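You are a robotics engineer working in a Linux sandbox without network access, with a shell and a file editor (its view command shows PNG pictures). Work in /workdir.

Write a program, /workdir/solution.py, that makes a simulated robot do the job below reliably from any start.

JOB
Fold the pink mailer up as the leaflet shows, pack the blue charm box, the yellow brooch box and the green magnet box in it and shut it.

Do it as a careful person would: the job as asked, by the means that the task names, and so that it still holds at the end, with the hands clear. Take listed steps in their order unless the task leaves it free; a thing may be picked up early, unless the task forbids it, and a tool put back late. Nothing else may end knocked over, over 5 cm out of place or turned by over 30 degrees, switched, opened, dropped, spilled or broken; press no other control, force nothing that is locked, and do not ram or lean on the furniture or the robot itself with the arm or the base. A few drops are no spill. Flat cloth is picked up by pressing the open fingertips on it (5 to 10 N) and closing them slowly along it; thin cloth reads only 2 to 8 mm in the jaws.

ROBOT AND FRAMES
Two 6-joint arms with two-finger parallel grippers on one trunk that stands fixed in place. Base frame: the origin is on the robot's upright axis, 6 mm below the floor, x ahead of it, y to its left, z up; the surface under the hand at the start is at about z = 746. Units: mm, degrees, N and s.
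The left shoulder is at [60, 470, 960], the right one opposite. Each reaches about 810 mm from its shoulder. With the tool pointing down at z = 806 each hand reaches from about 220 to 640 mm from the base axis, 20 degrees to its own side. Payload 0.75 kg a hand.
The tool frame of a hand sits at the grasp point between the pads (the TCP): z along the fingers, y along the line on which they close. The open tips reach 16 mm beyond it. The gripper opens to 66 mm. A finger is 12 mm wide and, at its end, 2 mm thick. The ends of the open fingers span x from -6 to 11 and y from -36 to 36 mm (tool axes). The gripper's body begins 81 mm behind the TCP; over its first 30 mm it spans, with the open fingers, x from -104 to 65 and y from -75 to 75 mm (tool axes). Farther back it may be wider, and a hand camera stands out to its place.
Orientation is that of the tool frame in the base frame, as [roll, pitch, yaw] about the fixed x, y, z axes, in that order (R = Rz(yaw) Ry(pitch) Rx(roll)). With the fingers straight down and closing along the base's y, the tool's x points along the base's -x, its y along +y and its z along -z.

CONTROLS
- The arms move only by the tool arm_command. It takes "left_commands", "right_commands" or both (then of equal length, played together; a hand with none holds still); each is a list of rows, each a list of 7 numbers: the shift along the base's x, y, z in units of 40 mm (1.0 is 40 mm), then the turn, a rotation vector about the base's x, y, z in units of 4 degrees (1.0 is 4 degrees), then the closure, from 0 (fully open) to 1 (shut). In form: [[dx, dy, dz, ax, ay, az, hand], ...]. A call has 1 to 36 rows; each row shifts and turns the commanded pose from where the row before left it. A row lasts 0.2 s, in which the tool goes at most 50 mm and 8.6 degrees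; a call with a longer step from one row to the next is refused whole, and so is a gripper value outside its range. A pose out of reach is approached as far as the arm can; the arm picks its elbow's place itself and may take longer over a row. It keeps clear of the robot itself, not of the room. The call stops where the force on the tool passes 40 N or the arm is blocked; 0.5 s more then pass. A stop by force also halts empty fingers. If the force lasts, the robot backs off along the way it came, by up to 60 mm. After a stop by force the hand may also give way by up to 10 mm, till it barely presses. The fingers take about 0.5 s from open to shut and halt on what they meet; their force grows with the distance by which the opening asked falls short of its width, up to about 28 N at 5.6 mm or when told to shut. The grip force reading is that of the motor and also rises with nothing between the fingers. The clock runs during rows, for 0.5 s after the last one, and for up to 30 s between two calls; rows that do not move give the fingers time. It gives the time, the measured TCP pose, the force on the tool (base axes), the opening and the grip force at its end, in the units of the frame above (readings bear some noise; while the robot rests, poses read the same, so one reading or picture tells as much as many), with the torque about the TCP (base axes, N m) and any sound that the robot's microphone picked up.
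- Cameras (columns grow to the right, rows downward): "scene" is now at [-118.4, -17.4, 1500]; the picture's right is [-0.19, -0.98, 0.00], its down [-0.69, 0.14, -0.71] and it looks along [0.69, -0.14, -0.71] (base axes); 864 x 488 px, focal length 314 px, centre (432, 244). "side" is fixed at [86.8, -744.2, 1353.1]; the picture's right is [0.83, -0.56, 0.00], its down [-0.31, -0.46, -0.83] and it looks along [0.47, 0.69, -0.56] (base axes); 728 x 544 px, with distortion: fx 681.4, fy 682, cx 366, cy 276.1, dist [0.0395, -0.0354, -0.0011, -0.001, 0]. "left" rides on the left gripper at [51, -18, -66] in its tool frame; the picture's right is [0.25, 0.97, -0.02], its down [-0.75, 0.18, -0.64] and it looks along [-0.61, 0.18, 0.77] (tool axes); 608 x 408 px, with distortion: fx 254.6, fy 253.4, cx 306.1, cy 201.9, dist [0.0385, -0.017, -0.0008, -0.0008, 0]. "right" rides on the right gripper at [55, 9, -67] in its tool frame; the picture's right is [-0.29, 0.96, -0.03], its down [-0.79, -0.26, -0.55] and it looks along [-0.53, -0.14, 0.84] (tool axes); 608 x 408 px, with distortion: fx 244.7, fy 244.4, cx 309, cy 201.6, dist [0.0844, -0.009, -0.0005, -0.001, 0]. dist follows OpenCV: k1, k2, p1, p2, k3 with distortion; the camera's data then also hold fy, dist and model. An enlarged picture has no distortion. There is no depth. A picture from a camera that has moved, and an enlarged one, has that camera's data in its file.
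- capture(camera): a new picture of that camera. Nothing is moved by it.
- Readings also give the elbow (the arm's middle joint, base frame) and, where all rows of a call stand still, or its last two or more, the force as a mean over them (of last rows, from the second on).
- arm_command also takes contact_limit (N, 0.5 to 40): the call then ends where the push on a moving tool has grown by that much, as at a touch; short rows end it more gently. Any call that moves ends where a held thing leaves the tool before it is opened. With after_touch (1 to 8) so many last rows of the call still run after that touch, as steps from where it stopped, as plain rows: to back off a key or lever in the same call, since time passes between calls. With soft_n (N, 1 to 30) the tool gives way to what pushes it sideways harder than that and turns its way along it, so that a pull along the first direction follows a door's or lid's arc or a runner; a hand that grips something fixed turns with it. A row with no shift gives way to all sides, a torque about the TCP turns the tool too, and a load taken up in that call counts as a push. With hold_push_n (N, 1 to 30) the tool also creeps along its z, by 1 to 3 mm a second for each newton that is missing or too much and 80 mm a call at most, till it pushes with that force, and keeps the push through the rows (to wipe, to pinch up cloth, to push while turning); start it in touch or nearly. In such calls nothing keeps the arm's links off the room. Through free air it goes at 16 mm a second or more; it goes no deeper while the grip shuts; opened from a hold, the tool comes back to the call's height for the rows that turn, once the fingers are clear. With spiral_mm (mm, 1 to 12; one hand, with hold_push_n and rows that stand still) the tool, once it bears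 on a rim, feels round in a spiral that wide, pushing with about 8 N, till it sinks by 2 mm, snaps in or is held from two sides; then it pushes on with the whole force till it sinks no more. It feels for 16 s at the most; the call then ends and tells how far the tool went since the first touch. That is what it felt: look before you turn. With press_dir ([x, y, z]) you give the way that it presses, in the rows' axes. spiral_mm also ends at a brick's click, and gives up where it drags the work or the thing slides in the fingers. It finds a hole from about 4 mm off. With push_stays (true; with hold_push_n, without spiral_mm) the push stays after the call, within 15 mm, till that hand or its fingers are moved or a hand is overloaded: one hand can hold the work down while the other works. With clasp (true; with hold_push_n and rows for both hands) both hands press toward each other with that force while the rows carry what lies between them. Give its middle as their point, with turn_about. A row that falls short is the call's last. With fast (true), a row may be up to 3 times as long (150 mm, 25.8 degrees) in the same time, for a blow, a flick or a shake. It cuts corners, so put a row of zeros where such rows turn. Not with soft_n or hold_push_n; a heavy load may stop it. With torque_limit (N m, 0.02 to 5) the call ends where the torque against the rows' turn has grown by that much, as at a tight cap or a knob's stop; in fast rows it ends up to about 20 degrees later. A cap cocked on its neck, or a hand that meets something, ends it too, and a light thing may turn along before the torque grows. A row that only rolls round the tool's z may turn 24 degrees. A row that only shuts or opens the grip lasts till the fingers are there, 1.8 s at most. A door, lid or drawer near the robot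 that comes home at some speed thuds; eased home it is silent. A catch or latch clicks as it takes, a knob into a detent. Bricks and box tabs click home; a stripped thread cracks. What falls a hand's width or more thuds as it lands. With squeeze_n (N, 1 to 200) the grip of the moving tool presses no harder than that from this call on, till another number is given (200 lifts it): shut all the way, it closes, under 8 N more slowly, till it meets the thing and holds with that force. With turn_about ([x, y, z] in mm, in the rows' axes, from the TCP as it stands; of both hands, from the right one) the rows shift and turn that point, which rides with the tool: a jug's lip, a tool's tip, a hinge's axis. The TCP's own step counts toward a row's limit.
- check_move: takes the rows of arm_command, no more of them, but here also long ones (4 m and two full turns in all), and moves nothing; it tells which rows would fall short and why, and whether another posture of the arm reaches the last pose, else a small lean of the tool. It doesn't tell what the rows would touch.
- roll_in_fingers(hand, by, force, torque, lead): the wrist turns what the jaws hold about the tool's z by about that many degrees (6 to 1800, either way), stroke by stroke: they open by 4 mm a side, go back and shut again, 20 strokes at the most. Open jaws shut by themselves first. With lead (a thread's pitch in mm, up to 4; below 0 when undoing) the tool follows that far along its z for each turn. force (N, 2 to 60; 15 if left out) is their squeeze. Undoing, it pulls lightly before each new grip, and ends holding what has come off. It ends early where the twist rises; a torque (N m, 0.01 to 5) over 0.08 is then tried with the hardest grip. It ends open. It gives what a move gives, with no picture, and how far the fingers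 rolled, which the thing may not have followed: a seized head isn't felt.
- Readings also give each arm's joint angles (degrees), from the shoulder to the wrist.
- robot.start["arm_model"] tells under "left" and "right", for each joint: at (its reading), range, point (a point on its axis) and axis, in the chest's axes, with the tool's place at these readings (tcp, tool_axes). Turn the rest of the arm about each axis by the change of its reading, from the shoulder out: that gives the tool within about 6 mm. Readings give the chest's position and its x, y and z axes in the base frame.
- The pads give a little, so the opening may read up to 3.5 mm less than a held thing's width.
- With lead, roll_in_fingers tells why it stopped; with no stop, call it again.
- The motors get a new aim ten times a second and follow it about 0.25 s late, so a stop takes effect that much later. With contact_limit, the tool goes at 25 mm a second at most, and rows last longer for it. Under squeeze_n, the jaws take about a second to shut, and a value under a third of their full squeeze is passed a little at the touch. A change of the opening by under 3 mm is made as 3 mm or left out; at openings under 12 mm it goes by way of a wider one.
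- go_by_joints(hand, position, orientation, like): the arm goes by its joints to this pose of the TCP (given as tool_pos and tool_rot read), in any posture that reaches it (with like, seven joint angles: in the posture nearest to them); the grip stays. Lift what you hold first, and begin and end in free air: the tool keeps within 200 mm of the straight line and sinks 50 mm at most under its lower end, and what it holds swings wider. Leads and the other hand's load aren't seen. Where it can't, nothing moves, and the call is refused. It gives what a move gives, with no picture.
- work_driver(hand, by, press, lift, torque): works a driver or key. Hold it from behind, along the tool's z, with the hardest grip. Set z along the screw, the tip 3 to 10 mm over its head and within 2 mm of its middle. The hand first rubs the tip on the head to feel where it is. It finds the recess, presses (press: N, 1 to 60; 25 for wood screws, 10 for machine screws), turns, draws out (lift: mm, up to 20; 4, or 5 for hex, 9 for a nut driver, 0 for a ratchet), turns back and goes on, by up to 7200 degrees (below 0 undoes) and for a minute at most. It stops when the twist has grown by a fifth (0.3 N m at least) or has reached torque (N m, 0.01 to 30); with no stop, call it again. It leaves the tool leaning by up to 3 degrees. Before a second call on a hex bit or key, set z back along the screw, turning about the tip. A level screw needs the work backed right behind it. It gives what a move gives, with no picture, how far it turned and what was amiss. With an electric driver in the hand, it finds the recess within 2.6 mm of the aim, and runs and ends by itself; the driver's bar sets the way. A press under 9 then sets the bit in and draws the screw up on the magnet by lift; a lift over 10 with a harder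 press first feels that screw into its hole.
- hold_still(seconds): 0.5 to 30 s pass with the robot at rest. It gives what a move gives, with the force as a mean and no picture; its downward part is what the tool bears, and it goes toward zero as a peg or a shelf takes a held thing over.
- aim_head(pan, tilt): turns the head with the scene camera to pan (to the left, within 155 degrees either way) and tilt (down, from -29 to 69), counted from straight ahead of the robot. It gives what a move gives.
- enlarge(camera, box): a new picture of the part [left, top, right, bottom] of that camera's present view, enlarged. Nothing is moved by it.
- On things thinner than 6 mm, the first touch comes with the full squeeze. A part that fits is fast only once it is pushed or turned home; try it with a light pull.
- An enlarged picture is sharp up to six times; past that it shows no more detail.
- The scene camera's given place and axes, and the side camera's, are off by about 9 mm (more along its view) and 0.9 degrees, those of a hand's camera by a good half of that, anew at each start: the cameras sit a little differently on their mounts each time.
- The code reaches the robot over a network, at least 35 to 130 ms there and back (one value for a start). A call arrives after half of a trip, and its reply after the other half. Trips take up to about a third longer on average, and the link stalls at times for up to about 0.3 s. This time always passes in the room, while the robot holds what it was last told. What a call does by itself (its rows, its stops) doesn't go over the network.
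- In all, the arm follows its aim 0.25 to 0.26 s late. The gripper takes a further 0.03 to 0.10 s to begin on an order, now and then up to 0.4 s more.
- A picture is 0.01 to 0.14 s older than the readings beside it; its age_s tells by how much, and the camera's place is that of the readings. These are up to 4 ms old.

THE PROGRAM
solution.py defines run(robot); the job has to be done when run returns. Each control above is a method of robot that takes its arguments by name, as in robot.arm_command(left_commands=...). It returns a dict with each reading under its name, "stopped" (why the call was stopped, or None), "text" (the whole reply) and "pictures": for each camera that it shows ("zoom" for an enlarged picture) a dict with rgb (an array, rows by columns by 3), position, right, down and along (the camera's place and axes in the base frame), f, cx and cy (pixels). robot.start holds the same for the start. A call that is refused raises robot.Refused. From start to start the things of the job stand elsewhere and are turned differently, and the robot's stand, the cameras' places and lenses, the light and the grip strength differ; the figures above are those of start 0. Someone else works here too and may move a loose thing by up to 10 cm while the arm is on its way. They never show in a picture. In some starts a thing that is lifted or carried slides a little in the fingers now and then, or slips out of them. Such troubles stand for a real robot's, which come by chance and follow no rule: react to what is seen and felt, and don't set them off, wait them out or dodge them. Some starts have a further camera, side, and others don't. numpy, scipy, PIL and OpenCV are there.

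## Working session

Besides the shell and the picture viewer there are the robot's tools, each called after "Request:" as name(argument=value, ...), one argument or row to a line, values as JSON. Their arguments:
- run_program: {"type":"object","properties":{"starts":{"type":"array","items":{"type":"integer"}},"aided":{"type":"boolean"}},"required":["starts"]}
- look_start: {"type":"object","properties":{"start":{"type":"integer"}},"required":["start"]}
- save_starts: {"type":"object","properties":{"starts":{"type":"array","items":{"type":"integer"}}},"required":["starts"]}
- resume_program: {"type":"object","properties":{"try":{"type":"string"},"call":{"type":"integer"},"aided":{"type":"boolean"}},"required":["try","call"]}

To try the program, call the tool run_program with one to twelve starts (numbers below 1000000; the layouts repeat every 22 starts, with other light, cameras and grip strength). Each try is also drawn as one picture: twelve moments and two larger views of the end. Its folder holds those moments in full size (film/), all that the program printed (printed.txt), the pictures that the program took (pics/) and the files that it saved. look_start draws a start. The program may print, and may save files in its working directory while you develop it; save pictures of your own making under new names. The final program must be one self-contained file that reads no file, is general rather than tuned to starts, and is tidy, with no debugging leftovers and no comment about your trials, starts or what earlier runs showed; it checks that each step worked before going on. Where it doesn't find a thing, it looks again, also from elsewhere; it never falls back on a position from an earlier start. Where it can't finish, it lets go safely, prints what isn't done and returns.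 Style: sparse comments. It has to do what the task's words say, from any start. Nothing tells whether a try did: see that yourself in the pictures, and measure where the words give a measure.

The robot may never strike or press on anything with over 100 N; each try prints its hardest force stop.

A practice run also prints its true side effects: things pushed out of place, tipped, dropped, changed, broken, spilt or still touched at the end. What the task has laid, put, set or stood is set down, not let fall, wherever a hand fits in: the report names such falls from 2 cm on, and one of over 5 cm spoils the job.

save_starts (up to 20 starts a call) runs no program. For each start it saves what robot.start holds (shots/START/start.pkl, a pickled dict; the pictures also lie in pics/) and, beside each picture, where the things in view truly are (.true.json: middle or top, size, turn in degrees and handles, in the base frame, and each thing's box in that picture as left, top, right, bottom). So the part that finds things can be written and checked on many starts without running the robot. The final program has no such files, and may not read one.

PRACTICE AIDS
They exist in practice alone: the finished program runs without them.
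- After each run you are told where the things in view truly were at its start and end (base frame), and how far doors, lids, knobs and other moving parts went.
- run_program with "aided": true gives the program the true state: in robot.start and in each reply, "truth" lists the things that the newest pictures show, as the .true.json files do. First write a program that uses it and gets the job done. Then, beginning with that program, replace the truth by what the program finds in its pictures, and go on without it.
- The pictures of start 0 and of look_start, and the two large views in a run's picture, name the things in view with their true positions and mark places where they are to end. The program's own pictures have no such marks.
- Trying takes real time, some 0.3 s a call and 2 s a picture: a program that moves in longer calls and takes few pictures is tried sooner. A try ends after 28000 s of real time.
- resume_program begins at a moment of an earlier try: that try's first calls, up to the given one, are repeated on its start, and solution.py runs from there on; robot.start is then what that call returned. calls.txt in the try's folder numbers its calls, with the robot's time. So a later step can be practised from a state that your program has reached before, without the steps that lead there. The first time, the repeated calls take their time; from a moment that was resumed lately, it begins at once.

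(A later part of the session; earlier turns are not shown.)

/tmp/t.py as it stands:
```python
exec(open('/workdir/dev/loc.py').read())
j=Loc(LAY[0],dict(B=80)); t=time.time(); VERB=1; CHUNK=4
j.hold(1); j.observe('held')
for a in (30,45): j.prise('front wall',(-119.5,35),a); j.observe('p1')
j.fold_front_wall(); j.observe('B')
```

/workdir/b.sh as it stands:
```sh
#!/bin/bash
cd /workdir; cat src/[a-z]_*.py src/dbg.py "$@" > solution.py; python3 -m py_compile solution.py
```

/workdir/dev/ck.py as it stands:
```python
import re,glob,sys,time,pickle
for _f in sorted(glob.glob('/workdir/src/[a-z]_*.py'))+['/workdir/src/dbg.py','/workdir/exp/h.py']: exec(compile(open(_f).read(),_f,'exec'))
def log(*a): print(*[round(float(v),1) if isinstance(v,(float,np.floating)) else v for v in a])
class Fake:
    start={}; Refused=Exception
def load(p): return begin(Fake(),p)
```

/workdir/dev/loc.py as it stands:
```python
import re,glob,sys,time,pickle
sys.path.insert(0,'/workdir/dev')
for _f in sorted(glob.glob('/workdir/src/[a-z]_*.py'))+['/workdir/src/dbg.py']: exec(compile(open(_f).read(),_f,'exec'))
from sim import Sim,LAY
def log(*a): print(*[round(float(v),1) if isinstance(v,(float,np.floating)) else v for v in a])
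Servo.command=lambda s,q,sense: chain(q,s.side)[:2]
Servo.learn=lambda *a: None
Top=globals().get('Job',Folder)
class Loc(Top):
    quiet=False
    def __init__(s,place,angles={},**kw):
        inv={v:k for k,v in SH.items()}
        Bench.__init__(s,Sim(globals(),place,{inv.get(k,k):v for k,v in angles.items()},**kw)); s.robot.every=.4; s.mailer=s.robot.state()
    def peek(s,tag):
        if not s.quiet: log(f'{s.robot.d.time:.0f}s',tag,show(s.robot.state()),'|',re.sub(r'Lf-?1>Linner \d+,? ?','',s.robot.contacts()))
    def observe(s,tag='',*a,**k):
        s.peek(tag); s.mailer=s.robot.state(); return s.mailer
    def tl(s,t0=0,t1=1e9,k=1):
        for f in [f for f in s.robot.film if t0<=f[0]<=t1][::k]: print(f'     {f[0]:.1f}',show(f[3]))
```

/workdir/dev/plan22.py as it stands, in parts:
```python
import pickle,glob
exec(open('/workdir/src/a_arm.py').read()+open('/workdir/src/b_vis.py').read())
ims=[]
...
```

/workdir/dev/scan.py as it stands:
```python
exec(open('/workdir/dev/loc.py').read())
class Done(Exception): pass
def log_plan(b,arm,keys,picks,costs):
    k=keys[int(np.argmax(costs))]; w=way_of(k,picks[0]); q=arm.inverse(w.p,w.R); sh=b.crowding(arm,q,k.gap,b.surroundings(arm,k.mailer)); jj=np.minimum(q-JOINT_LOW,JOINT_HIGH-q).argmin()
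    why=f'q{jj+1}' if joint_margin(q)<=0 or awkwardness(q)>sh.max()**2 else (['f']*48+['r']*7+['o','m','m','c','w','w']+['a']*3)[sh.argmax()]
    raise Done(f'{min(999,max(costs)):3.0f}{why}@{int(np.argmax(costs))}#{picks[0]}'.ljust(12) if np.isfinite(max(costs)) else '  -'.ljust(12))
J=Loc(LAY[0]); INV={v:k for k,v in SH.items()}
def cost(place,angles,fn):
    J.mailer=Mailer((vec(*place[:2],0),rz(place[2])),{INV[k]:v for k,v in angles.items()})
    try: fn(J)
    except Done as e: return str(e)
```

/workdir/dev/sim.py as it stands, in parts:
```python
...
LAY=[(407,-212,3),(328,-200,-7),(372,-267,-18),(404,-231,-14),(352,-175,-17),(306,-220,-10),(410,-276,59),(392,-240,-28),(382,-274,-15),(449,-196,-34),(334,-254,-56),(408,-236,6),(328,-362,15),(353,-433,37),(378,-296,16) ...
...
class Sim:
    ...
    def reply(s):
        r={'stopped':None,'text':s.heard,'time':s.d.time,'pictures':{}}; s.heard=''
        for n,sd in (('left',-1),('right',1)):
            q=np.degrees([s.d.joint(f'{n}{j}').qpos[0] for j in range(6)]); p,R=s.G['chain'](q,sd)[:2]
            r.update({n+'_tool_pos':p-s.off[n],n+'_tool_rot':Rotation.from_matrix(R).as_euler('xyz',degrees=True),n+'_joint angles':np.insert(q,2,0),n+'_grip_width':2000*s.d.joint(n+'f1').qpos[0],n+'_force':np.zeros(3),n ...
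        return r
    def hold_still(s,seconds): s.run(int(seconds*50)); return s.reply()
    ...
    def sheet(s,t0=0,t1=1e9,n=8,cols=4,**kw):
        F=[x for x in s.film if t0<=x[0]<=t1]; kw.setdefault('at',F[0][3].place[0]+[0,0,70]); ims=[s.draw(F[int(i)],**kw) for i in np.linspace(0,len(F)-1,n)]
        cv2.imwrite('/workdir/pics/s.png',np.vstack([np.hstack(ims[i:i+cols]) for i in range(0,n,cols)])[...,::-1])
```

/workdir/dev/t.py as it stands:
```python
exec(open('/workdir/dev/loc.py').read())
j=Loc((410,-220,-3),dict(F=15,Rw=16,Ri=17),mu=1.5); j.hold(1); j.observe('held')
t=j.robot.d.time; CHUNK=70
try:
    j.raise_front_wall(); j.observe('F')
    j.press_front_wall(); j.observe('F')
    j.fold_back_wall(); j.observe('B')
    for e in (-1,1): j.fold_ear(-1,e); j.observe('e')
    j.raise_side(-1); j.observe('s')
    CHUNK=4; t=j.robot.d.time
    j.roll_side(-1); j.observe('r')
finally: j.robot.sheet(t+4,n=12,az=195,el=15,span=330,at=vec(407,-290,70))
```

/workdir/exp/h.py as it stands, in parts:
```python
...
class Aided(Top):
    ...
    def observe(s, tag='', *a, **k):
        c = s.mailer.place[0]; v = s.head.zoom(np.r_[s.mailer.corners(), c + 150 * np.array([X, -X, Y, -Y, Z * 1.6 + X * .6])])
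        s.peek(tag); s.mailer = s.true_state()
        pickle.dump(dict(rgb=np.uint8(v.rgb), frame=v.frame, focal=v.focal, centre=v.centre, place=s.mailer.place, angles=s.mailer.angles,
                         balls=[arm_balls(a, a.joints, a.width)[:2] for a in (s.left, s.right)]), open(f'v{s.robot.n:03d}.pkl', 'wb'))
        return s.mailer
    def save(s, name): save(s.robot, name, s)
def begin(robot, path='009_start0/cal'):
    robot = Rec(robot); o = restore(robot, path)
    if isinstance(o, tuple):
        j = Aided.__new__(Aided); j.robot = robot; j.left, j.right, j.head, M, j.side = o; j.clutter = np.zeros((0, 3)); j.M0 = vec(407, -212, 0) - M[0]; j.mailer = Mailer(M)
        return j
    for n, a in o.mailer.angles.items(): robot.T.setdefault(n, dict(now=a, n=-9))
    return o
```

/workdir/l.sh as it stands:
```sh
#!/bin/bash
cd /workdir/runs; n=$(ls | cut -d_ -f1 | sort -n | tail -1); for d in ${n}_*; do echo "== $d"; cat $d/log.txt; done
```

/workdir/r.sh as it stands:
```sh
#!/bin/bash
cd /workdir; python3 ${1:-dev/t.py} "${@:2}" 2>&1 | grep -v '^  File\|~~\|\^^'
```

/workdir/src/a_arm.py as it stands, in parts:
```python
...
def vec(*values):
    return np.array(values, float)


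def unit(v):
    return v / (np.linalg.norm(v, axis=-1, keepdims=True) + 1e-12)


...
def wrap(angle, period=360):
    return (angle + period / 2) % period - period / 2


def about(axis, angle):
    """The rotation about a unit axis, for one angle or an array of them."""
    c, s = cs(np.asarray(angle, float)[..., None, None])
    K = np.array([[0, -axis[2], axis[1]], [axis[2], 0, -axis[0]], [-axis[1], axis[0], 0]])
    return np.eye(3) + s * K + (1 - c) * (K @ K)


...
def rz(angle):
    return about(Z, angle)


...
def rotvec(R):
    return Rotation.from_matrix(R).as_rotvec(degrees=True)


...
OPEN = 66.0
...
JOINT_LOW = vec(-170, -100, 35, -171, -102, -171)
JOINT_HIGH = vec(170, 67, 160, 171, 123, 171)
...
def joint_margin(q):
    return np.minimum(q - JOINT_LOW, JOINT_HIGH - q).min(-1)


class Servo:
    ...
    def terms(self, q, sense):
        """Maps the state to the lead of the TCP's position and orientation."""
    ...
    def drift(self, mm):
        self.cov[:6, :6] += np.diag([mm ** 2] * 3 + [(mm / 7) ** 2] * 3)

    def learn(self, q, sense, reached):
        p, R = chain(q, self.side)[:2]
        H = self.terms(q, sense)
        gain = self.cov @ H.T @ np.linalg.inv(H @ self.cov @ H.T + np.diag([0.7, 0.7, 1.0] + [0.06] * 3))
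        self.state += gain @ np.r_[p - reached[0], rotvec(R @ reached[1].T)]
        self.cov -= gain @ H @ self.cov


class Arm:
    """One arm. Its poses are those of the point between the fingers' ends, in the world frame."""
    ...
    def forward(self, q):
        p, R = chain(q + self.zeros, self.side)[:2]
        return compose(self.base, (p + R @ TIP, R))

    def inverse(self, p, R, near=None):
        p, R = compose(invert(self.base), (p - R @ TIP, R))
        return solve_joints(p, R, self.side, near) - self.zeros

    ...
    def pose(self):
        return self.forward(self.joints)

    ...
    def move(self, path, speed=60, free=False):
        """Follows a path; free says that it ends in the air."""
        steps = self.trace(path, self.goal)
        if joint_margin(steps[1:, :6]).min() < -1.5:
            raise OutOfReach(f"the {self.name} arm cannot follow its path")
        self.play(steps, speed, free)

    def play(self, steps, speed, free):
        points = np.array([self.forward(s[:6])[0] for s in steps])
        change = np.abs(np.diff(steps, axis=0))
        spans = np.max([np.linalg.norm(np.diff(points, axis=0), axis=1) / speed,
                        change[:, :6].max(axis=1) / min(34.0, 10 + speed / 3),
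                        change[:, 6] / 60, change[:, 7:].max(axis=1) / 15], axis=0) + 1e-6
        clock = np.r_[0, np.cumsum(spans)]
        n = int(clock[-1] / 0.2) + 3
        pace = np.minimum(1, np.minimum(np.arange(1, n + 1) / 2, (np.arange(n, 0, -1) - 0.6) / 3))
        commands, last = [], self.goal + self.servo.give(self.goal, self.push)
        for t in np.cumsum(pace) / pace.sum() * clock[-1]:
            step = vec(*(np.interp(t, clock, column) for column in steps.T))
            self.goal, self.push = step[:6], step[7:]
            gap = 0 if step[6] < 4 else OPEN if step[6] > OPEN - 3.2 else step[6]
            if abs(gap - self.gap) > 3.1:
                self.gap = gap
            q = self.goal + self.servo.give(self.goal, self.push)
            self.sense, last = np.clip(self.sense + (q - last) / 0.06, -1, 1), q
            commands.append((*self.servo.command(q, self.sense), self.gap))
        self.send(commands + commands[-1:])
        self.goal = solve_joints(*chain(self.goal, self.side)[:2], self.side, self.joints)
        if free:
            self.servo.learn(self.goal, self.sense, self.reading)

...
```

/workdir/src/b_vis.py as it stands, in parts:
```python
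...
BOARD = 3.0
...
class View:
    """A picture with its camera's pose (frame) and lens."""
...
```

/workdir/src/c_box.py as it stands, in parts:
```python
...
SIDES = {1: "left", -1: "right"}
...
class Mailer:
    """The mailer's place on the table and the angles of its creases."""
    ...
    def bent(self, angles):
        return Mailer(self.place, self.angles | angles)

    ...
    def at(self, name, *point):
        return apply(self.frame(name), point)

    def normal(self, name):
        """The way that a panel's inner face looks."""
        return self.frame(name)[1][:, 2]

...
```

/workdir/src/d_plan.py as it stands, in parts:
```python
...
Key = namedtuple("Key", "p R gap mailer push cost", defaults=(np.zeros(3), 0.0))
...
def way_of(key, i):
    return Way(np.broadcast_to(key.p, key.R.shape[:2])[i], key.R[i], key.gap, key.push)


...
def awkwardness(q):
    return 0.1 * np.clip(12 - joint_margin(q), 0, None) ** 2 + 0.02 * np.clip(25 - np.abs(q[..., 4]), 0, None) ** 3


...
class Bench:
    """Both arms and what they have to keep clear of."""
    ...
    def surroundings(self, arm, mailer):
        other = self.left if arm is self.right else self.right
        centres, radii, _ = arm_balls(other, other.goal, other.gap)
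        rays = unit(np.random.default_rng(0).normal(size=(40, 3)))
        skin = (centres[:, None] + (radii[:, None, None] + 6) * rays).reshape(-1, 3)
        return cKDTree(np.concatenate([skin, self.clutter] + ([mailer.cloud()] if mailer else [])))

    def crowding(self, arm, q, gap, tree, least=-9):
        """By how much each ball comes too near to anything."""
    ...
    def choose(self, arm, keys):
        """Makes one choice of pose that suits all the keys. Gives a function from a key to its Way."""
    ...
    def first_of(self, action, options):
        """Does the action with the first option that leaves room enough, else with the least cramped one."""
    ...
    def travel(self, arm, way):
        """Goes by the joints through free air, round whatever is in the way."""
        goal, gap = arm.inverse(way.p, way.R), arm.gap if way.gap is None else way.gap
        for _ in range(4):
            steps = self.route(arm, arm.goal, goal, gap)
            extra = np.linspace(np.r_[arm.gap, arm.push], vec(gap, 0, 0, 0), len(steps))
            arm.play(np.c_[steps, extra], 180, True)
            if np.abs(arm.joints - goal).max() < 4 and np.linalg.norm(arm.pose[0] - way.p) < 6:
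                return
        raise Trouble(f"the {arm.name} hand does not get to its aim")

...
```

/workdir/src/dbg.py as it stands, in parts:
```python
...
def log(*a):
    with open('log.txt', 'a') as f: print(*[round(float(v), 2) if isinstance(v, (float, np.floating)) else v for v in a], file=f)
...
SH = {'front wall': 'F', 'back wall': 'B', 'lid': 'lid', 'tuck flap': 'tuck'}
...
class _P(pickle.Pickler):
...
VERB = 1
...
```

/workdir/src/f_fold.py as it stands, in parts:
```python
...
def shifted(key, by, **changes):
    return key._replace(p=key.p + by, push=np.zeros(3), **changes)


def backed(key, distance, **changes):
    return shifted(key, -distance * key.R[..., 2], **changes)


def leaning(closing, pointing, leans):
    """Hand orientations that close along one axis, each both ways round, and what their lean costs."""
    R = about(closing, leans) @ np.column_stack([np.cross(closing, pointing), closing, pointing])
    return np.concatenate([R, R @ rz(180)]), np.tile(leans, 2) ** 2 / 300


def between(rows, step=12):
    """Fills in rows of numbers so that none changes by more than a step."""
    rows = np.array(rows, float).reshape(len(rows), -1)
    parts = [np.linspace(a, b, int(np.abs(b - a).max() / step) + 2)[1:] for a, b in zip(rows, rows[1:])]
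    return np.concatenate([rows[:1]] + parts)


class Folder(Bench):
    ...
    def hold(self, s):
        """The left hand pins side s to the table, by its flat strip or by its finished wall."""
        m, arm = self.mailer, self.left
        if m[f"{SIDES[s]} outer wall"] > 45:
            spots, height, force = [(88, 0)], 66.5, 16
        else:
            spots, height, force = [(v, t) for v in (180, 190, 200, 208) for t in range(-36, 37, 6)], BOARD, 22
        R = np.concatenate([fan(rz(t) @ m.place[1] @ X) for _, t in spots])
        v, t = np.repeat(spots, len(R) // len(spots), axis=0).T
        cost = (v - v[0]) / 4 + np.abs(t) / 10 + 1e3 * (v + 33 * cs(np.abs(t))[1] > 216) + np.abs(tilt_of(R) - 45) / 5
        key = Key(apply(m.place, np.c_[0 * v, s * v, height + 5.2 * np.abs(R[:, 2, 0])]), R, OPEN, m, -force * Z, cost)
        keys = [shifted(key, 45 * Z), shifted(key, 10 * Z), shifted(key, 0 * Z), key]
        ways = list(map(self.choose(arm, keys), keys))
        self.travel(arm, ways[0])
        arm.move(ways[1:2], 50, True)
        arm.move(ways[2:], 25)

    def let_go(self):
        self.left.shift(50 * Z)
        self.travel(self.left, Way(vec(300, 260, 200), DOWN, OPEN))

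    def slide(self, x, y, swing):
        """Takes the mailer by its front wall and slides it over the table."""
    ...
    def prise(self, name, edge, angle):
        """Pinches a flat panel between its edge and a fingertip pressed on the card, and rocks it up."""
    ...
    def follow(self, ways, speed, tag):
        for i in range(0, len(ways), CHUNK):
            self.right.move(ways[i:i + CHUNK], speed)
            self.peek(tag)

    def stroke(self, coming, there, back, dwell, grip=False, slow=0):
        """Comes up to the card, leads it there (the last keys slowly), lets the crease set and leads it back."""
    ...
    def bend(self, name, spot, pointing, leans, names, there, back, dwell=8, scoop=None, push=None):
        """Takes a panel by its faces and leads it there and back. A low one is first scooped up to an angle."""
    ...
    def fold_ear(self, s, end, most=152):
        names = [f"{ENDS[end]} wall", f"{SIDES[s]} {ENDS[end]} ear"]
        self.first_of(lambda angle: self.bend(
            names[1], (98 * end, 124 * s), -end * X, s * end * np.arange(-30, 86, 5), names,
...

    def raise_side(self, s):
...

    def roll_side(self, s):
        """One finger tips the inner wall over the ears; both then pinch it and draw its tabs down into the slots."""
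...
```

```bash
cd /workdir && tail -6 runs/049_start0/calls.txt; cat > dev/t3.py <<'E'
exec(open('/workdir/dev/ck.py').read())
j=load('049_start0/H'); j.mailer=j.mailer.bent({'left front ear':89,'left inner wall':15})
def play(s,steps,*a): print(steps[-1,:6]); raise SystemExit
Arm.play=play
j.fold_ear(1,1)
E
./r.sh dev/t3.py; ls runs/049_start0/ runs/049_start0/film
```

```text
288 621.3 s enlarge
289 621.3 s enlarge
290 625.8 s arm_command
291 627.2 s arm_command
292 628.6 s arm_command
293 629.9 s arm_command
   plan r 29@-120 30@-111 30@-55 30@3 30@60 30@72:132[20/30 mount(439,-155,110)] 31@41 32@11
   plan r 34@-120 34@-120 35@-90 35@-45 35@-11 36@-10 37@-30
[ -4.1  -0.9 146.2  58.4  34.5  65. ]
runs/049_start0/:
H.pkl
calls.txt
film
film.png
log.txt
pics
printed.txt
s002_slid.jpg
s007_held.jpg
s017_prised.jpg
s020_p.jpg
s025_met.jpg
s027_there.jpg
s029_set.jpg
s031_back.jpg
s034_e.jpg
solution.py
v002.pkl
v007.pkl
v020.pkl
v034.pkl

runs/049_start0/film:
00_516s.png
01_516s.png
02_544s.png
03_544s.png
04_544s.png
05_573s.png
06_573s.png
07_607s.png
08_607s.png
09_607s.png
10_630s.png
11_630s.png
```

```bash
cd /workdir && python3 - <<'E'
p='src/d_plan.py'; s=open(p).read()
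s=s.replace('''            if np.abs(arm.joints - goal).max() < 4 and np.linalg.norm(arm.pose[0] - way.p) < 6:
                return
''','''            if np.abs(arm.joints - goal).max() < 20 and np.linalg.norm(arm.pose[0] - way.p) < 6:
                return
            log('   miss', arm.joints, goal, arm.pose[0] - way.p, arm.reply[arm.name + '_force'])
''')
open(p,'w').write(s)
p='exp/h.py'; s=open(p).read()
s=s.replace('''        return s.mailer
''','''        n = s.robot.n + getattr(Rec, 'base', 0)
        with open(f'c{n}.pkl', 'wb') as f: _P(f).dump((n, s))
        log('      call', n)
        return s.mailer
''')
s+='''
View.__getstate__ = lambda s: {k: v for k, v in s.__dict__.items() if k != 'rgb'}
Arm.__getstate__ = lambda s: s.__dict__ | {'reply': {k: v for k, v in s.reply.items() if k != 'pictures'}}
'''
open(p,'w').write(s)
E
cat > exp/e.py <<'E'
def run(robot):
    global CHUNK, VERB; VERB = 1
    j = begin(robot, '049_start0/H'); a=j.right
    CHUNK=70
    j.prise('left inner wall',(0,224.3),40); j.observe('p')
    j.fold_ear(1,-1); j.observe('e')
    for _ in range(3):
        if j.mailer['left back ear']<84: j.fold_ear(1,1); j.observe('e')
    j.raise_side(1); j.observe('s')
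    j.roll_side(1); j.observe('r')
E
cat > exp/w.py <<'E'

_run = run
def run(robot):
    import traceback
    try: _run(robot)
    except Exception: log(''.join(l for l in traceback.format_exc().splitlines(True) if not set(l.strip()) <= set('~^'))[-900:])
E
sed -i 's#"$@" >#"$@" exp/w.py >#' b.sh; ./b.sh exp/h.py exp/e.py
```

```text
(no output)
```

Request:
resume_program(
  try="049_start0",
  call=262,
  aided=true,
)

```text
start 0: the program ran to its end; ended at 716 s after 83 calls; force stops 0; side effects: the hand isn't clear of mailer; picture: runs/050_start0/film.png
truly, at the start (base frame, mm): pink mailer middle [407.0, -212.0, 747.0], turned -87.0 degrees; blue charm box middle [514.0, 93.0, 759.0], turned -51.0 degrees; pink mailer inside top [411.0, -212.0, 749.0], turned -87.0 degrees; yellow brooch box middle [340.0, 71.0, 759.0], turned -22.0 degrees; green magnet box middle [420.0, 90.0, 759.0], turned 131.0 degrees; white order tray middle [423.0, 79.0, 752.0], turned -85.0 degrees; pink mailer left inner wall middle [397.0, -18.0, 747.0], turned to 0.0 degrees (shut 90.0, open 0.0); pink mailer left wall top middle [398.0, -52.0, 747.0], turned to 0.0 degrees (shut 90.0, open 0.0); pink mailer left outer wall middle [400.0, -87.0, 747.0], turned to -0.0 degrees (shut 90.0, open 0.0); pink mailer left front ear middle [314.0, -102.0, 747.0], turned to -0.0 degrees (shut 90.0, open 0.0); pink mailer front wall middle [320.0, -217.0, 747.0], turned to 0.0 degrees (shut 90.0, open 0.0); pink mailer left back ear middle [487.0, -92.0, 747.0], turned to 0.0 degrees (shut 90.0, open 0.0); apple doll arm middle [542.0, 261.0, 767.0], turned -87.0 degrees; pink mailer right front ear middle [327.0, -332.0, 747.0], turned to -0.0 degrees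 (shut 90.0, open 0.0); pink mailer right outer wall middle [414.0, -337.0, 747.0], turned to -0.0 degrees (shut 90.0, open 0.0); pink mailer back wall middle [495.0, -207.0, 747.0], turned to -0.0 degrees (shut 90.0, open 0.0)
truly, at the end (base frame, mm): pink mailer middle [425.0, -232.0, 747.0], turned 98.0 degrees; blue charm box middle [514.0, 94.0, 759.0], turned -51.0 degrees; pink mailer inside top [421.0, -232.0, 749.0], turned 98.0 degrees; yellow brooch box middle [340.0, 73.0, 759.0], turned -23.0 degrees; green magnet box middle [420.0, 91.0, 759.0], turned 130.0 degrees; pink mailer left wall top middle [439.0, -321.0, 811.0], turned to 80.2 degrees (shut 90.0, open 0.0); pink mailer right outer wall middle [412.0, -139.0, 779.0], turned to 89.7 degrees (shut 90.0, open 0.0); pink mailer right inner wall middle [413.0, -146.0, 781.0], turned to 99.3 degrees (shut 90.0, open 0.0); pink mailer right wall top middle [412.0, -142.0, 811.0], turned to 80.0 degrees (shut 90.0, open 0.0); pink mailer left inner wall middle [438.0, -317.0, 780.0], turned to 99.0 degrees (shut 90.0, open 0.0); pink mailer left outer wall middle [439.0, -324.0, 779.0], turned to 89.6 degrees (shut 90.0, open 0.0); pink mailer left front ear middle [469.0, -316.0, 777.0], turned to 89.5 degrees (shut 90.0, open 0.0); pink mailer left back ear middle [408.0, -325.0, 777.0], turned to 89.5 degrees (shut 90.0, open 0.0); pink mailer left lid wing middle [358.0, -348.0, 858.0], turned to 1.2 degrees (shut 90.0, open 0.0); pink mailer right lid wing middle [333.0, -140.0, 861.0], turned to 18.9 degrees (shut 90.0, open 0.0); pink mailer front wall middle [481.0, -223.0, 779.0], turned to 90.9 degrees (shut 90.0, open 0.0)
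truly, parts that move: pink mailer left inner wall turns from 90 (shut) to 0 (open) degrees: 0 at the start, 0 to 111.1 on the way, 99 at the end; pink mailer left wall top turns from 90 (shut) to 0 (open) degrees: 0 at the start, -0.4 to 98.9 on the way, 80.2 at the end; pink mailer left outer wall turns from 90 (shut) to 0 (open) degrees: -0 at the start, -0 to 90.4 on the way, 89.6 at the end; pink mailer left front ear turns from 90 (shut) to 0 (open) degrees: -0 at the start, -31.3 to 149.7 on the way, 89.5 at the end; pink mailer front wall turns from 90 (shut) to 0 (open) degrees: 0 at the start, 0 to 91.1 on the way, 90.9 at the end; pink mailer left back ear turns from 90 (shut) to 0 (open) degrees: 0 at the start, -44.3 to 151.4 on the way, 89.5 at the end; pink mailer right front ear turns from 90 (shut) to 0 (open) degrees: -0 at the start, -0 to 90.7 on the way, 89.5 at the end; pink mailer right outer wall turns from 90 (shut) to 0 (open) degrees: -0 at the start, -0 to 90.5 on the way, 89.7 at the end
```

```bash
cd /workdir && ./l.sh | sed 's/Rfe=.*Rw=19//' | tail -n +12
```

```text
      call 289
   plan r 30@-120 30@-111 30@-55 30@3 30@60 30@72:119[20/30 mount(439,-156,110)] 31@41 32@11
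   plan r 35@-121 35@-121 35@-90 35@-45 35@-11 36@-10 37@-30
   miss [ -5.1  -1.3 142.7  51.1  37.6  64.7] [ -4.5  -1.  146.4  58.8  34.5  64.2] [ 7.9 -4.7 10.2] [1.9, -1.7, 4.0]
634s met (422,-233) y-170 F=91 B=91 lid=-32 Lfe=89 Lbe=-44 Li=15  t 0 w 2.1 [-3 -2  3]
638s there (419,-234) y-171 F=91 B=91 lid=-32 Lfe=89 Lbe=80 Li=15  t 0 w 1.9 [-11  -8   2]
642s set (419,-234) y-171 F=91 B=91 lid=-32 Lfe=89 Lbe=80 Li=15  t 0 w 1.9 [-11  -8   2]
644s back (419,-234) y-171 F=91 B=91 lid=-32 Lfe=89 Lbe=49 Li=15  t 0 w 2.1 [11  0 -4]
646s e (419,-234) y-171 F=91 B=91 lid=-32 Lfe=89 Lbe=44 Li=15  t 0 w 26.0 [-2  0 -5]
      call 304
   plan r 26@-35 26@-35 25@5 25@49 25@71:34 25@71:34 26@29 27@10
654s met (419,-234) y-171 F=91 B=91 lid=-32 Lfe=89 Lbe=44 Li=15  t 0 w 1.9 [ 0 -1  5]
657s there (420,-234) y-171 F=91 B=90 lid=-32 Lfe=89 Lbe=151 Li=15  t 0 w 1.9 [ 7  4 -3]
666s set (420,-234) y-171 F=91 B=90 lid=-32 Lfe=89 Lbe=151 Li=15  t 0 w 1.9 [ 7  4 -3]
668s back (420,-234) y-171 F=91 B=91 lid=-32 Lfe=89 Lbe=91 Li=15  t 0 w 1.9 [ 8  2 -1]
671s e (420,-234) y-171 F=91 B=91 lid=-32 Lfe=89 Lbe=90 Li=15  t 0 w 25.8 [-3 -1 -4]
      call 318
   plan r 40@-73 40@-73 40@-73 5@5 30@89 21@85 17@-63
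681s met (420,-236) y-171 F=91 B=91 lid=-32 Lfe=89 Lbe=90 Lo=5 Lt=10 Li=33  t 1 w 2.1 [-11   5   3]
685s there (420,-237) y-171 F=91 B=91 lid=-32 Lfe=90 Lbe=90 Lo=89 Lt=8 Li=29  t 2 w 1.9 [-8 -7  1]
690s set (420,-237) y-171 F=91 B=91 lid=-32 Lfe=90 Lbe=90 Lo=89 Lt=8 Li=29  t 2 w 1.9 [-8 -7  1]
693s back (421,-236) y-171 F=91 B=91 lid=-32 Lfe=89 Lbe=90 Lo=49 Lt=3 Li=20  t 2 w 1.9 [0 1 1]
696s s (421,-237) y-171 F=91 B=91 lid=-32 Lfe=89 Lbe=90 Lo=49 Li=17  t 0 w 25.8 [-1  0 -6]
      call 332
   plan r 55@-81 51@-81 34@-81 10@-81 6@99 6@99 5@99 3@99
707s roll (421,-238) y-171 F=91 B=91 lid=-32 Lfe=90 Lbe=90 Lo=90 Lt=99 Li=40  t 0 w 42.0 [-8 -5  3]
710s roll (424,-235) y-171 F=91 B=91 lid=-32 Lfe=90 Lbe=90 Lo=90 Lt=71 Li=103  t 0 w 13.2 [3 3 1]
711s pinched (424,-234) y-171 F=91 B=91 lid=-32 Lfe=90 Lbe=90 Lo=90 Lt=69 Li=111  t 0 w 8.6 [ 2  2 -2]
   ! 79 ['heard: click, click']
713s pushed (423,-235) y-171 F=91 B=91 lid=-32 Lfe=90 Lbe=90 Lo=90 Lt=80 Li=100  t 0 w 9.7 [ 4  2 10]
716s r (423,-235) y-172 F=91 B=91 lid=-32 Lfe=90 Lbe=90 Lo=90 Lt=80 Li=99  t 0 w 39.9 [-1 -1 -7]
      call 345
```

```bash
cd /workdir && python3 - <<'E'
p='src/a_arm.py'; s=open(p).read()
s=s.replace('''        points = np.array([self.forward(s[:6])[0] for s in steps])
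''','''        points, R = map(np.array, zip(*map(self.forward, steps[:, :6])))
''').replace('''axis=1) / speed,
''','''axis=1) / speed,
                        np.linalg.norm(rotvec(R[1:] @ np.swapaxes(R[:-1], 1, 2)), axis=1) / 39,
''')
s=s.replace('''        H = self.terms(q, sense)
''','''        H = self.terms(q, sense)
        self.drift(max(0, np.linalg.norm(p - reached[0]) - 5))
''')
open(p,'w').write(s)
p='src/f_fold.py'; s=open(p).read()
s=s.rstrip()+'''

    def fold_wing(self, s, most=152, lid=None):
        names = ["lid", f"{SIDES[s]} lid wing"]
        lid = self.mailer["lid"] if lid is None else lid
        self.bend(names[1], (190, 118 * s), -X, s * np.arange(-20, 101, 5), names, [(lid, most)], [(self.mailer["lid"], most * 0.6)])

    def fold_flap(self, s, most=160, lid=None):
        names = ["lid", "tuck flap"]
        lid = self.mailer["lid"] if lid is None else lid
        self.bend(names[1], (268, 58 * s), -s * Y, -s * np.arange(-20, 91, 5), names, [(lid, most)], [(self.mailer["lid"], most * 0.6)])


'''
open(p,'w').write(s)
E
cat > dev/t2.py <<'E'
exec(open('/workdir/dev/scan.py').read())
A=dict(F=91,B=91,lid=-35,Lfe=90,Lbe=90,Rfe=90,Rbe=90,Ro=90,Rt=80,Ri=100,Lo=90,Lt=80,Li=100,Rw=5)
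for x,y in ((420,-230),(420,-150),(470,-200)):
  for a in (150,170,190,210,230):
    p=(x,y,a)
    print(*p,cost(p,A,lambda j:j.fold_wing(1)),cost(p,A|dict(Lw=90),lambda j:j.fold_wing(-1)),'|',*[cost(p,A|dict(Lw=w,Rw=w),lambda j:j.fold_flap(1,m)) for w,m in ((0,160),(90,120),(90,150))],'|',*[cost(p,A|dict(tuck=95),lambda j:j.fold_wing(s)) for s in (1,-1)])
E
./r.sh dev/t2.py
```

```text
420 -230 150 769r@16#35   677r@18#7    | 549c@17#12    31f@14#42   189q3@5#12   | 146f@20#31   156f@20#6   
420 -230 170 414r@16#19   616r@16#35   | 598f@17#5     18f@17#4     24f@15#4    | 146f@20#31   150f@15#28  
420 -230 190 407r@16#19   720r@16#40   | 580f@17#10    18f@17#4     24f@15#4    | 403r@16#20   150f@15#28  
420 -230 210 407r@16#19   592r@16#41   | 627f@17#7     18f@17#4     24f@15#4    | 148f@16#7    159f@18#31  
420 -230 230 520r@16#17   573r@16#36   |   -            -            -          | 154f@16#7    157f@18#31  
420 -150 150 608r@16#37   768r@16#28   | 468f@17#11    31f@14#42    66f@16#10   | 146f@20#31   150f@15#28  
420 -150 170 769r@16#35   789r@16#32   | 549c@17#12    18f@17#4     24f@15#4    | 146f@20#31   150f@15#28  
420 -150 190 446r@16#18   573r@16#36   | 476f@17#11    18f@17#4     24f@15#4    | 147f@20#28   150f@15#28  
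420 -150 210 445r@16#18   592r@16#41   | 628f@17#8     18f@17#4     24f@15#4    | 148f@16#7    150f@15#28  
420 -150 230 520r@16#17   573r@16#36   |   -            -            -          | 149f@16#7    157f@18#31  
470 -200 150 569r@16#36   791r@16#29   | 468f@17#11    31f@14#42   323m@25#2    | 146f@20#31   150f@15#28  
470 -200 170 527r@16#17   789r@16#32   | 469f@17#11    18f@17#4     24f@15#4    | 146f@20#31   150f@15#28  
470 -200 190 445r@16#18   573r@16#36   | 583f@17#10    18f@17#4     24f@15#4    | 148f@16#7    150f@15#28  
470 -200 210 520r@16#17   527r@16#42   | 625f@17#6     18f@17#4     24f@15#4    | 148f@16#7    158f@18#31  
470 -200 230 698r@16#15   592r@16#41   |   -            -            -          | 149f@16#7    157f@20#32  
```

```bash
cd /workdir && python3 - <<'E'
p='src/f_fold.py'; s=open(p).read()
s=s[:s.index("    def fold_wing")]+'''    def fold_wing(self, s):
        name = f"{SIDES[s]} lid wing"
        self.first_of(lambda angle: self.bend(name, (190, 118 * s), -X, s * np.arange(0, 91, 5), [name],
                                              [[angle]], [[angle * 0.6]]), (140, 130, 120))

    def pinch_wing(self, s, most=156):
        m, name = self.mailer, f"{SIDES[s]} lid wing"

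        def key(angle, spare):
            shape = m.bent({name: angle})
            a, b = shape.at(name, 185, s * 112, -BOARD / 2), shape.at("lid", 185, s * 52, -BOARD / 2)
            inward = unit((a + b) / 2 - shape.at("lid", 185, s * 82, 0))
            R, cost = leaning(unit(b - a), inward, np.arange(-65, 66, 5))
            p = (a + b) / 2 - 5.2 * np.abs(R[:, :, 0] @ inward)[:, None] * inward
            return Key(p, R, min(OPEN, np.linalg.norm(b - a) - 1 + spare), shape, cost=cost)

        wide = key(m[name], 30)
        self.stroke([backed(wide, distance) for distance in (70, 50, 0)],
                    [key(angle, 0) for angle in np.linspace(m[name], most, 6)], [key(92, 30)], 8)

    def fold_flap(self):
        self.first_of(lambda o: self.bend("tuck flap", (268, 30 * o[1]), -X, o[1] * np.arange(0, 61, 5), ["tuck flap"],
                                          [[o[0]]], [[o[0] * 0.6]]), [(a, s) for a in (135, 120) for s in SIDES])

    def shut(self):
        """One finger pushes the lid over while the other steers its flap behind the front wall."""
        m, arm = self.mailer, self.right
        ahead = -m.place[1] @ X
        R, cost = leaning(ahead, -Z, np.arange(-40, 41, 5))

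        def key(lid, flap, tilt, spare):
            shape, T = m.bent({"lid": lid, "tuck flap": flap}), about(np.cross(ahead, Z), tilt)
            tip, n = shape.at("lid", 195, 0, -BOARD / 2), shape.normal("tuck flap")
            gap = (tip - shape.at("tuck flap", 240, 0, -BOARD / 2)) @ n / max(0.1, -(T @ ahead) @ n) + spare
            gap = min(OPEN, gap)
            return Key(tip + T @ ahead * (gap + 1) / 2, T @ R, gap, shape, cost=cost)

        flap = m["tuck flap"]
        keys = [key(*row) for row in between([(m["lid"], flap, 60, 30), (0, flap, 40, 30), (25, flap, 28, 20), (30, 110, 22, 0),
                                              (56, 120, 0, 0), (70, 110, 0, 0), (74, 100, 4, 30), (90, 90, 8, 30)], 10)]
        keys = [shifted(keys[0], -d * m.normal("lid")) for d in (30, 14)] + keys
        pick = self.choose(arm, keys + [shifted(keys[-1], 80 * Z)])
        self.travel(arm, pick(keys[0]))
        arm.move([pick(keys[1])], 50, True)
        self.follow(list(map(pick, keys[2:])), 40, "shut")
        for push in (4, 10, 18):
            arm.move([pick(keys[-1]._replace(push=-push * Z))])
            self.peek("pushed")
        self.robot.hold_still(seconds=10)
        arm.move([pick(shifted(keys[-1], 80 * Z))], 30)


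'''
open(p,'w').write(s)
E
cat > dev/scan.py <<'E'
exec(open('/workdir/dev/loc.py').read())
class Done(Exception): pass
def log_plan(b,arm,keys,picks,costs):
    global LAST, NP; NP+=1
    k=keys[int(np.argmax(costs))]; w=way_of(k,picks[0]); q=arm.inverse(w.p,w.R); sh=b.crowding(arm,q,k.gap,b.surroundings(arm,k.mailer)); jj=np.minimum(q-JOINT_LOW,JOINT_HIGH-q).argmin()
    why=f'q{jj+1}' if joint_margin(q)<=0 or awkwardness(q)>sh.max()**2 else (['f']*48+['r']*7+['o','m','m','c','w','w']+['a']*3)[sh.argmax()]
    LAST=(f'{min(999,max(costs)):3.0f}{why}@{int(np.argmax(costs))}#{picks[0]}'+(f'/{NP}' if NP>1 else '')).ljust(14) if np.isfinite(max(costs)) else '  -'.ljust(14)
def _stop(*a): raise Done()
Bench.travel=_stop
J=Loc(LAY[0]); INV={v:k for k,v in SH.items()}
def cost(place,angles,fn):
    global NP; NP=0
    J.mailer=Mailer((vec(*place[:2],0),rz(place[2])),{INV[k]:v for k,v in angles.items()})
    try: fn(J)
    except (Done,OutOfReach) as e: return LAST
BOX=dict(F=91,B=91,lid=-35,Lfe=90,Lbe=90,Rfe=90,Rbe=90,Ro=90,Rt=80,Ri=100,Lo=90,Lt=80,Li=100,Rw=5)
E
cat > dev/t2.py <<'E'
exec(open('/workdir/dev/scan.py').read())
A=BOX
for x,y in ((420,-230),(420,-150),(470,-200)):
  for a in (170,190,210):
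    p=(x,y,a)
    print(*p,cost(p,A,lambda j:j.fold_wing(1)),cost(p,A|dict(Lw=90),lambda j:j.fold_wing(-1)),'|',*[cost(p,A|dict(Lw=78,Rw=78),lambda j:j.pinch_wing(s)) for s in (1,-1)],'|',cost(p,A|dict(Lw=92,Rw=92),lambda j:j.fold_flap()),cost(p,A|dict(Lw=92,Rw=92,tuck=78),lambda j:j.shut()))
E
./r.sh dev/t2.py
```

```text
420 -230 170  27q3@1#13       3f@0#25/2    | 118o@8#26      155m@0#5       |  12q5@14#16/3    3f@3#25     
420 -230 190   9r@15#10      27r@15#28     | 999w@0#15      426c@6#0       | 132f@14#21/7     3f@1#25     
420 -230 210   9r@15#10      27r@15#28     |   3f@0#46      426c@6#0       |   -             19f@2#22     
420 -150 170  10q3@4#23/3     7r@13#22/3   |  13q3@1#23      18q6@8#30     |  33r@15#17       3f@3#25     
420 -150 190   9r@15#10       3f@0#25/2    |   -            179c@0#32      |  47f@14#20/3     3f@3#25     
420 -150 210   9r@15#10      27r@15#28     |   3q3@0#46     121o@8#27      | 320f@14#12/11    6f@2#24     
470 -200 170  19q3@0#10       7r@13#22/3   |  34q3@8#25       9q2@8#32     |   9q5@14#18/3    3f@3#25     
470 -200 190   9r@15#10      27r@15#28     |  32w@0#15       88w@2#33      | 268f@14#22/11    3f@3#25     
470 -200 210   9r@15#10       9r@15#29     |   3f@0#46      117o@8#27      |   -              7f@2#23     
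```

```bash
cd /workdir && cp src/f_fold.py dev/f_fold_v3.py && python3 - <<'E'
p='src/f_fold.py'; s=open(p).read()
old=s[s.index("    def fold_wing"):s.index("    def fold_flap")]
s=s.replace(old,'''    def fold_wing(self, s, most=152):
        """At the end of this stroke the hand presses the flap back a little."""
        names, flap = [f"{SIDES[s]} lid wing", "tuck flap"], self.mailer["tuck flap"]
        self.bend(names[0], (192, 120 * s), -X, s * np.arange(15, 61, 5), names,
                  [(most - 24, flap), (most, -28)], [(most - 24, flap), (most * 0.6, flap)])

''')
open(p,'w').write(s)
E
cat > dev/t2.py <<'E'
exec(open('/workdir/dev/scan.py').read())
A=BOX
for x,y in ((420,-230),(420,-150),(470,-200)):
  for a in (170,180,190,200):
    p=(x,y,a)
    print(*p,cost(p,A,lambda j:j.fold_wing(1)),cost(p,A|dict(Lw=90),lambda j:j.fold_wing(-1)),'|',cost(p,A|dict(Lw=92,Rw=92,tuck=-10),lambda j:j.fold_flap()),cost(p,A|dict(Lw=92,Rw=92,tuck=78),lambda j:j.shut()))
E
./r.sh dev/t2.py
cat > exp/e.py <<'E'
def run(robot):
    global CHUNK, VERB; VERB = 1
    j = begin(robot, '050_start0/c345'); a=j.right
    CHUNK=70
    j.fold_wing(1); j.observe('w')
    j.fold_wing(-1); j.observe('w')
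    j.fold_flap(); j.observe('f')
    CHUNK=4
    j.shut(); j.observe('shut')
E
./b.sh exp/h.py exp/e.py
```

```text
420 -230 170 354r@17#11     254r@17#13     |  12q5@14#16/3    3f@3#25     
420 -230 180 222r@17#5      222r@17#15     |  17q3@2#18/3     3f@3#25     
420 -230 190 222r@17#5      222r@17#15     | 330f@16#10/9     3f@1#25     
420 -230 200 222r@17#5      222r@17#15     | 315f@14#11/11    7f@2#23     
420 -150 170 331r@17#12     357r@17#10     |  33r@16#17       3f@3#25     
420 -150 180 222r@17#5      284r@17#12     |  11q5@14#18/3    3f@3#25     
420 -150 190 222r@17#5      229r@17#14     | 324f@16#10/9     3f@3#25     
420 -150 200 222r@17#5      222r@17#15     | 312f@14#10/11    3f@3#25     
470 -200 170 222r@17#5      343r@17#11     |   9q5@14#18/3    3f@3#25     
470 -200 180 222r@17#5      244r@17#13     | 192f@14#7/11     3f@3#25     
470 -200 190 222r@17#5      222r@17#15     | 255f@14#9/11     3f@3#25     
470 -200 200 222r@17#5      222r@17#15     | 318f@14#12/11    6f@2#24     
```

```bash
cd /workdir && cat > dev/t.py <<'E'
exec(open('/workdir/dev/loc.py').read())
BOX=dict(F=90,B=90,lid=-35,Lfe=90,Lbe=90,Rfe=90,Rbe=90,Ro=90,Rt=90,Ri=90,Lo=90,Lt=90,Li=90,Rw=92,Lw=92)
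_show=show
def show(m): return re.sub(r' ([LR](fe|be|o|t|i)|F|B)=(8[89]|9[012])','',_show(m))
for tk in (78,60):
    j=Loc((420,-230,180),BOX|dict(tuck=tk),mu=1.5); j.hold(-1); j.observe('held')
    t=j.robot.d.time; CHUNK=3
    j.shut(); j.observe('r')
j.robot.sheet(t+5,t+26,n=8,az=90,el=5,span=400,at=vec(400,-230,110))
E
./r.sh
```

```text
   plan l 54@90 54@90 54@90 54@90
10s held (433,-227) y-180 B=85 lid=-37 tuck=79 Lw=92 Rw=92 | Lf1>Rwall top 16, Lf-1>Rwall top 26
   plan r 61@-168:40 51@-167 33@-161 25@-156 10@-90 10@-101 13@-128
   travel short 18.9
19s shut (435,-243) y-168 lid=-24 tuck=97 Lw=92 Rw=92 | Lf1>Rwall top 19, Lf-1>Rwall top 24, Rf-1>tuck flap 4, Lf1>Router 33, Rf1>lid 6
22s shut (448,-248) y-159 tuck=87 Lw=92 Rw=92 | Rf1>lid 11, Rf-1>tuck flap 6, Lf1>Router 21, Lf1>Rwall top 2
25s shut (457,-255) y-161 lid=12 tuck=91 Lw=92 Rw=92 | Rf1>lid 1, Rf-1>tuck flap 0
26s shut (469,-253) y-162 B=87 lid=10 tuck=128 Lw=92 Rw=92 | Rf1>lid 5, Rf-1>tuck flap 2
28s shut (467,-260,z3) y-163 B=84 lid=47 tuck=136 Lw=92 Rw=92 | Rf-1>tuck flap 2, Rf1>lid 5
30s shut (456,-269) y-169 lid=59 tuck=122 Lw=92 Rw=92 | Rf1>lid 19, Rf-1>tuck flap 14
32s shut (452,-271) y-169 lid=65 tuck=81 Lw=92 Rw=92 | Rf-1>tuck flap 2, Rf1>lid 7
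33s shut (453,-270) y-169 lid=83 tuck=66 Lw=92 Rw=92 | Rf1>lid 3
35s pushed (450,-270) y-169 lid=87 tuck=46 Lw=92 Rw=92 | Rf1>lid 6
36s pushed (446,-269) y-169 lid=90 Lw=92 Rw=92 | Rf1>lid 12
38s pushed (444,-269) y-169 F=84 lid=94 tuck=-31 Lw=92 Rw=92 | Rf1>lid 20, Rf-1>tuck flap 4
52s r (454,-268) y-171 lid=66 tuck=-14 Lw=92 Rw=92 | Rf1>lid 10, Rf-1>tuck flap 9
   plan l 54@90 54@90 54@90 54@90
10s held (424,-230) y179 B=84 lid=-38 tuck=60 Lw=92 Rw=92 | Lf1>Rwall top 17, Lf-1>Rwall top 19
   plan r 61@-169:107 61@-169:142[1/27 fing(299,-243,200)] 51@-168:38 33@-163 25@-157 10@-91 10@-102 13@-129
   travel short 19.6
19s shut (435,-247) y-163 lid=-18 tuck=90 Lw=92 Rw=92 | Lf-1>Rwall top 24, Lf1>Rwall top 10, Lf1>Router 33, Lf-1>Router 12, Rf-1>tuck flap 3
22s shut (438,-249) y-159 tuck=87 Lw=92 Rw=92 | Lf1>Router 27, Lf1>Rwall top 3, Rf-1>tuck flap 2, Rf1>lid 2
25s shut (438,-249) y-159 lid=17 tuck=82 Lw=92 Rw=92 | Rf-1>tuck flap 1, Lf1>Router 25, Rf1>lid 2
26s shut (427,-252) y-163 lid=25 tuck=91 Lw=92 Rw=92 | Rf-1>tuck flap 2, Lf1>Router 15, Rf1>lid 4
28s shut (421,-260) y-167 lid=45 tuck=103 Lw=92 Rw=92 | Rf1>lid 9, Lf1>Router 11, Rf-1>tuck flap 5
30s shut (423,-263) y-169 F=86 lid=66 tuck=99 Lw=92 Rw=92 | Rf1>lid 10, Rf-1>tuck flap 5
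32s shut (424,-263) y-170 F=84 lid=69 tuck=97 Lw=92 Rw=92 | Rf1>lid 2
34s shut (424,-264) y-170 F=84 lid=86 tuck=92 Lw=92 Rw=92 | Rf1>lid 2
35s pushed (422,-265) y-170 F=85 lid=90 tuck=89 Lw=92 Rw=92 | Rf1>lid 1
37s pushed (419,-266) y-170 lid=94 tuck=86 Lw=92 Rw=92 | Rf1>lid 6
38s pushed (420,-263) y-170 B=84 lid=98 tuck=81 Lw=92 Rw=92 | Rf1>lid 22
52s r (416,-265) y-170 lid=93 tuck=86 Lw=92 Rw=92 | Rf1>lid 19
```

```bash
cd /workdir && python3 - <<'E'
p='src/f_fold.py'; s=open(p).read()
old=s[s.index("        def key(lid, flap, tilt, spare):"):s.index("        for push in (4, 10, 18):")]
s=s.replace(old,'''        def key(lid, flap, tilt, gap):
            shape, T = m.bent({"lid": lid, "tuck flap": flap}), about(np.cross(ahead, Z), tilt)
            return Key(shape.at("lid", 197, 0, -BOARD / 2) + T @ ahead * (gap + 2) / 2, T @ R, gap, shape, cost=cost)

        flap = m["tuck flap"]
        tipping, tucking = ([key(*row) for row in between(rows)] for rows in (
            [(m["lid"], flap, 68, 0), (28, flap, 68, 0), (28, flap, 68, 54), (28, flap, 22, 54), (30, 112, 20, 33)],
            [(40, 118, 10, 31), (56, 120, -2, 30), (70, 110, -8, 32), (73, 100, 0, OPEN), (90, 90, 8, OPEN)]))
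        keys = [shifted(tipping[0], -d * m.normal("lid")) for d in (30, 14)] + tipping + tucking
        pick = self.choose(arm, keys + [shifted(keys[-1], 80 * Z)])
        self.travel(arm, pick(keys[0]))
        arm.move([pick(keys[1])], 50, True)
        self.follow(list(map(pick, tipping)), 40, "tip")
        self.let_go()
        self.follow(list(map(pick, tucking)), 40, "tuck")
''')
s=s.replace('''spots, height, force = [(88, 0)], 66.5, 16''','''spots, u, height, gap, force = [(89, 0)], -22, 66.5, 50, 16''').replace('''spots, height, force = [(v, t) for v in (180, 190, 200, 208) for t in range(-36, 37, 6)], BOARD, 22''','''spots, u, height, gap, force = [(v, t) for v in (180, 190, 200, 208) for t in range(-36, 37, 6)], 0, BOARD, OPEN, 22''').replace("np.c_[0 * v, s * v, height + 5.2 * np.abs(R[:, 2, 0])]), R, OPEN,","np.c_[0 * v + u, s * v, height + 5.2 * np.abs(R[:, 2, 0])]), R, gap,")
open(p,'w').write(s)
E
cat > exp/e.py <<'E'
def run(robot):
    global CHUNK, VERB; VERB = 1
    j = begin(robot, '050_start0/c345'); a=j.right
    CHUNK=70
    j.let_go(); j.observe('go'); j.slide(430,-190,wrap(174-j.mailer.heading)); j.observe('slid'); j.hold(-1); j.observe('held')
    j.fold_wing(1); j.observe('w')
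    j.fold_wing(-1); j.observe('w')
    j.fold_flap(); j.observe('f')
    CHUNK=4
    j.shut(); j.observe('shut')
E
cat >> src/dbg.py <<'E'
_show=show
def show(m): return re.sub(r' ([LR](fe|be|o)|F|B)=(8[89]|9[012])\b| [LR]t=80 [LR]i=(99|100)','',_show(m))
E
cat > dev/t2.py <<'E'
exec(open('/workdir/dev/scan.py').read())
A=BOX|dict(lid=-32)
for x,y in ((430,-190),(450,-220)):
  for a in (170,174,178):
    p=(x,y,a)
    print(*p,cost(p,A,lambda j:j.hold(-1)),cost(p,A,lambda j:j.fold_wing(1)),cost(p,A|dict(Lw=90),lambda j:j.fold_wing(-1)),'|',cost(p,A|dict(Lw=92,Rw=92,tuck=-10),lambda j:j.fold_flap()),cost(p,A|dict(Lw=92,Rw=92,tuck=78),lambda j:j.shut()))
E
./r.sh dev/t2.py; ./b.sh exp/h.py exp/e.py
```

```text
430 -190 170   -            245r@17#3      343r@17#11     |  10q5@14#17/3    1r@0#22     
430 -190 174  10q2@2#69     222r@17#5      284r@17#12     |  10q5@14#18/3    2r@0#21     
430 -190 178   4q2@2#68     222r@17#5      244r@17#13     |  41q3@2#19/3    26r@0#21     
450 -220 170   -            222r@17#5      284r@17#12     |  11q5@14#18/3    0f@0#24     
450 -220 174   -            222r@17#5      244r@17#13     |  49q3@2#19/3     0f@0#24     
450 -220 178   -            222r@17#5      229r@17#14     | 324f@16#10/9     0f@0#24     
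```

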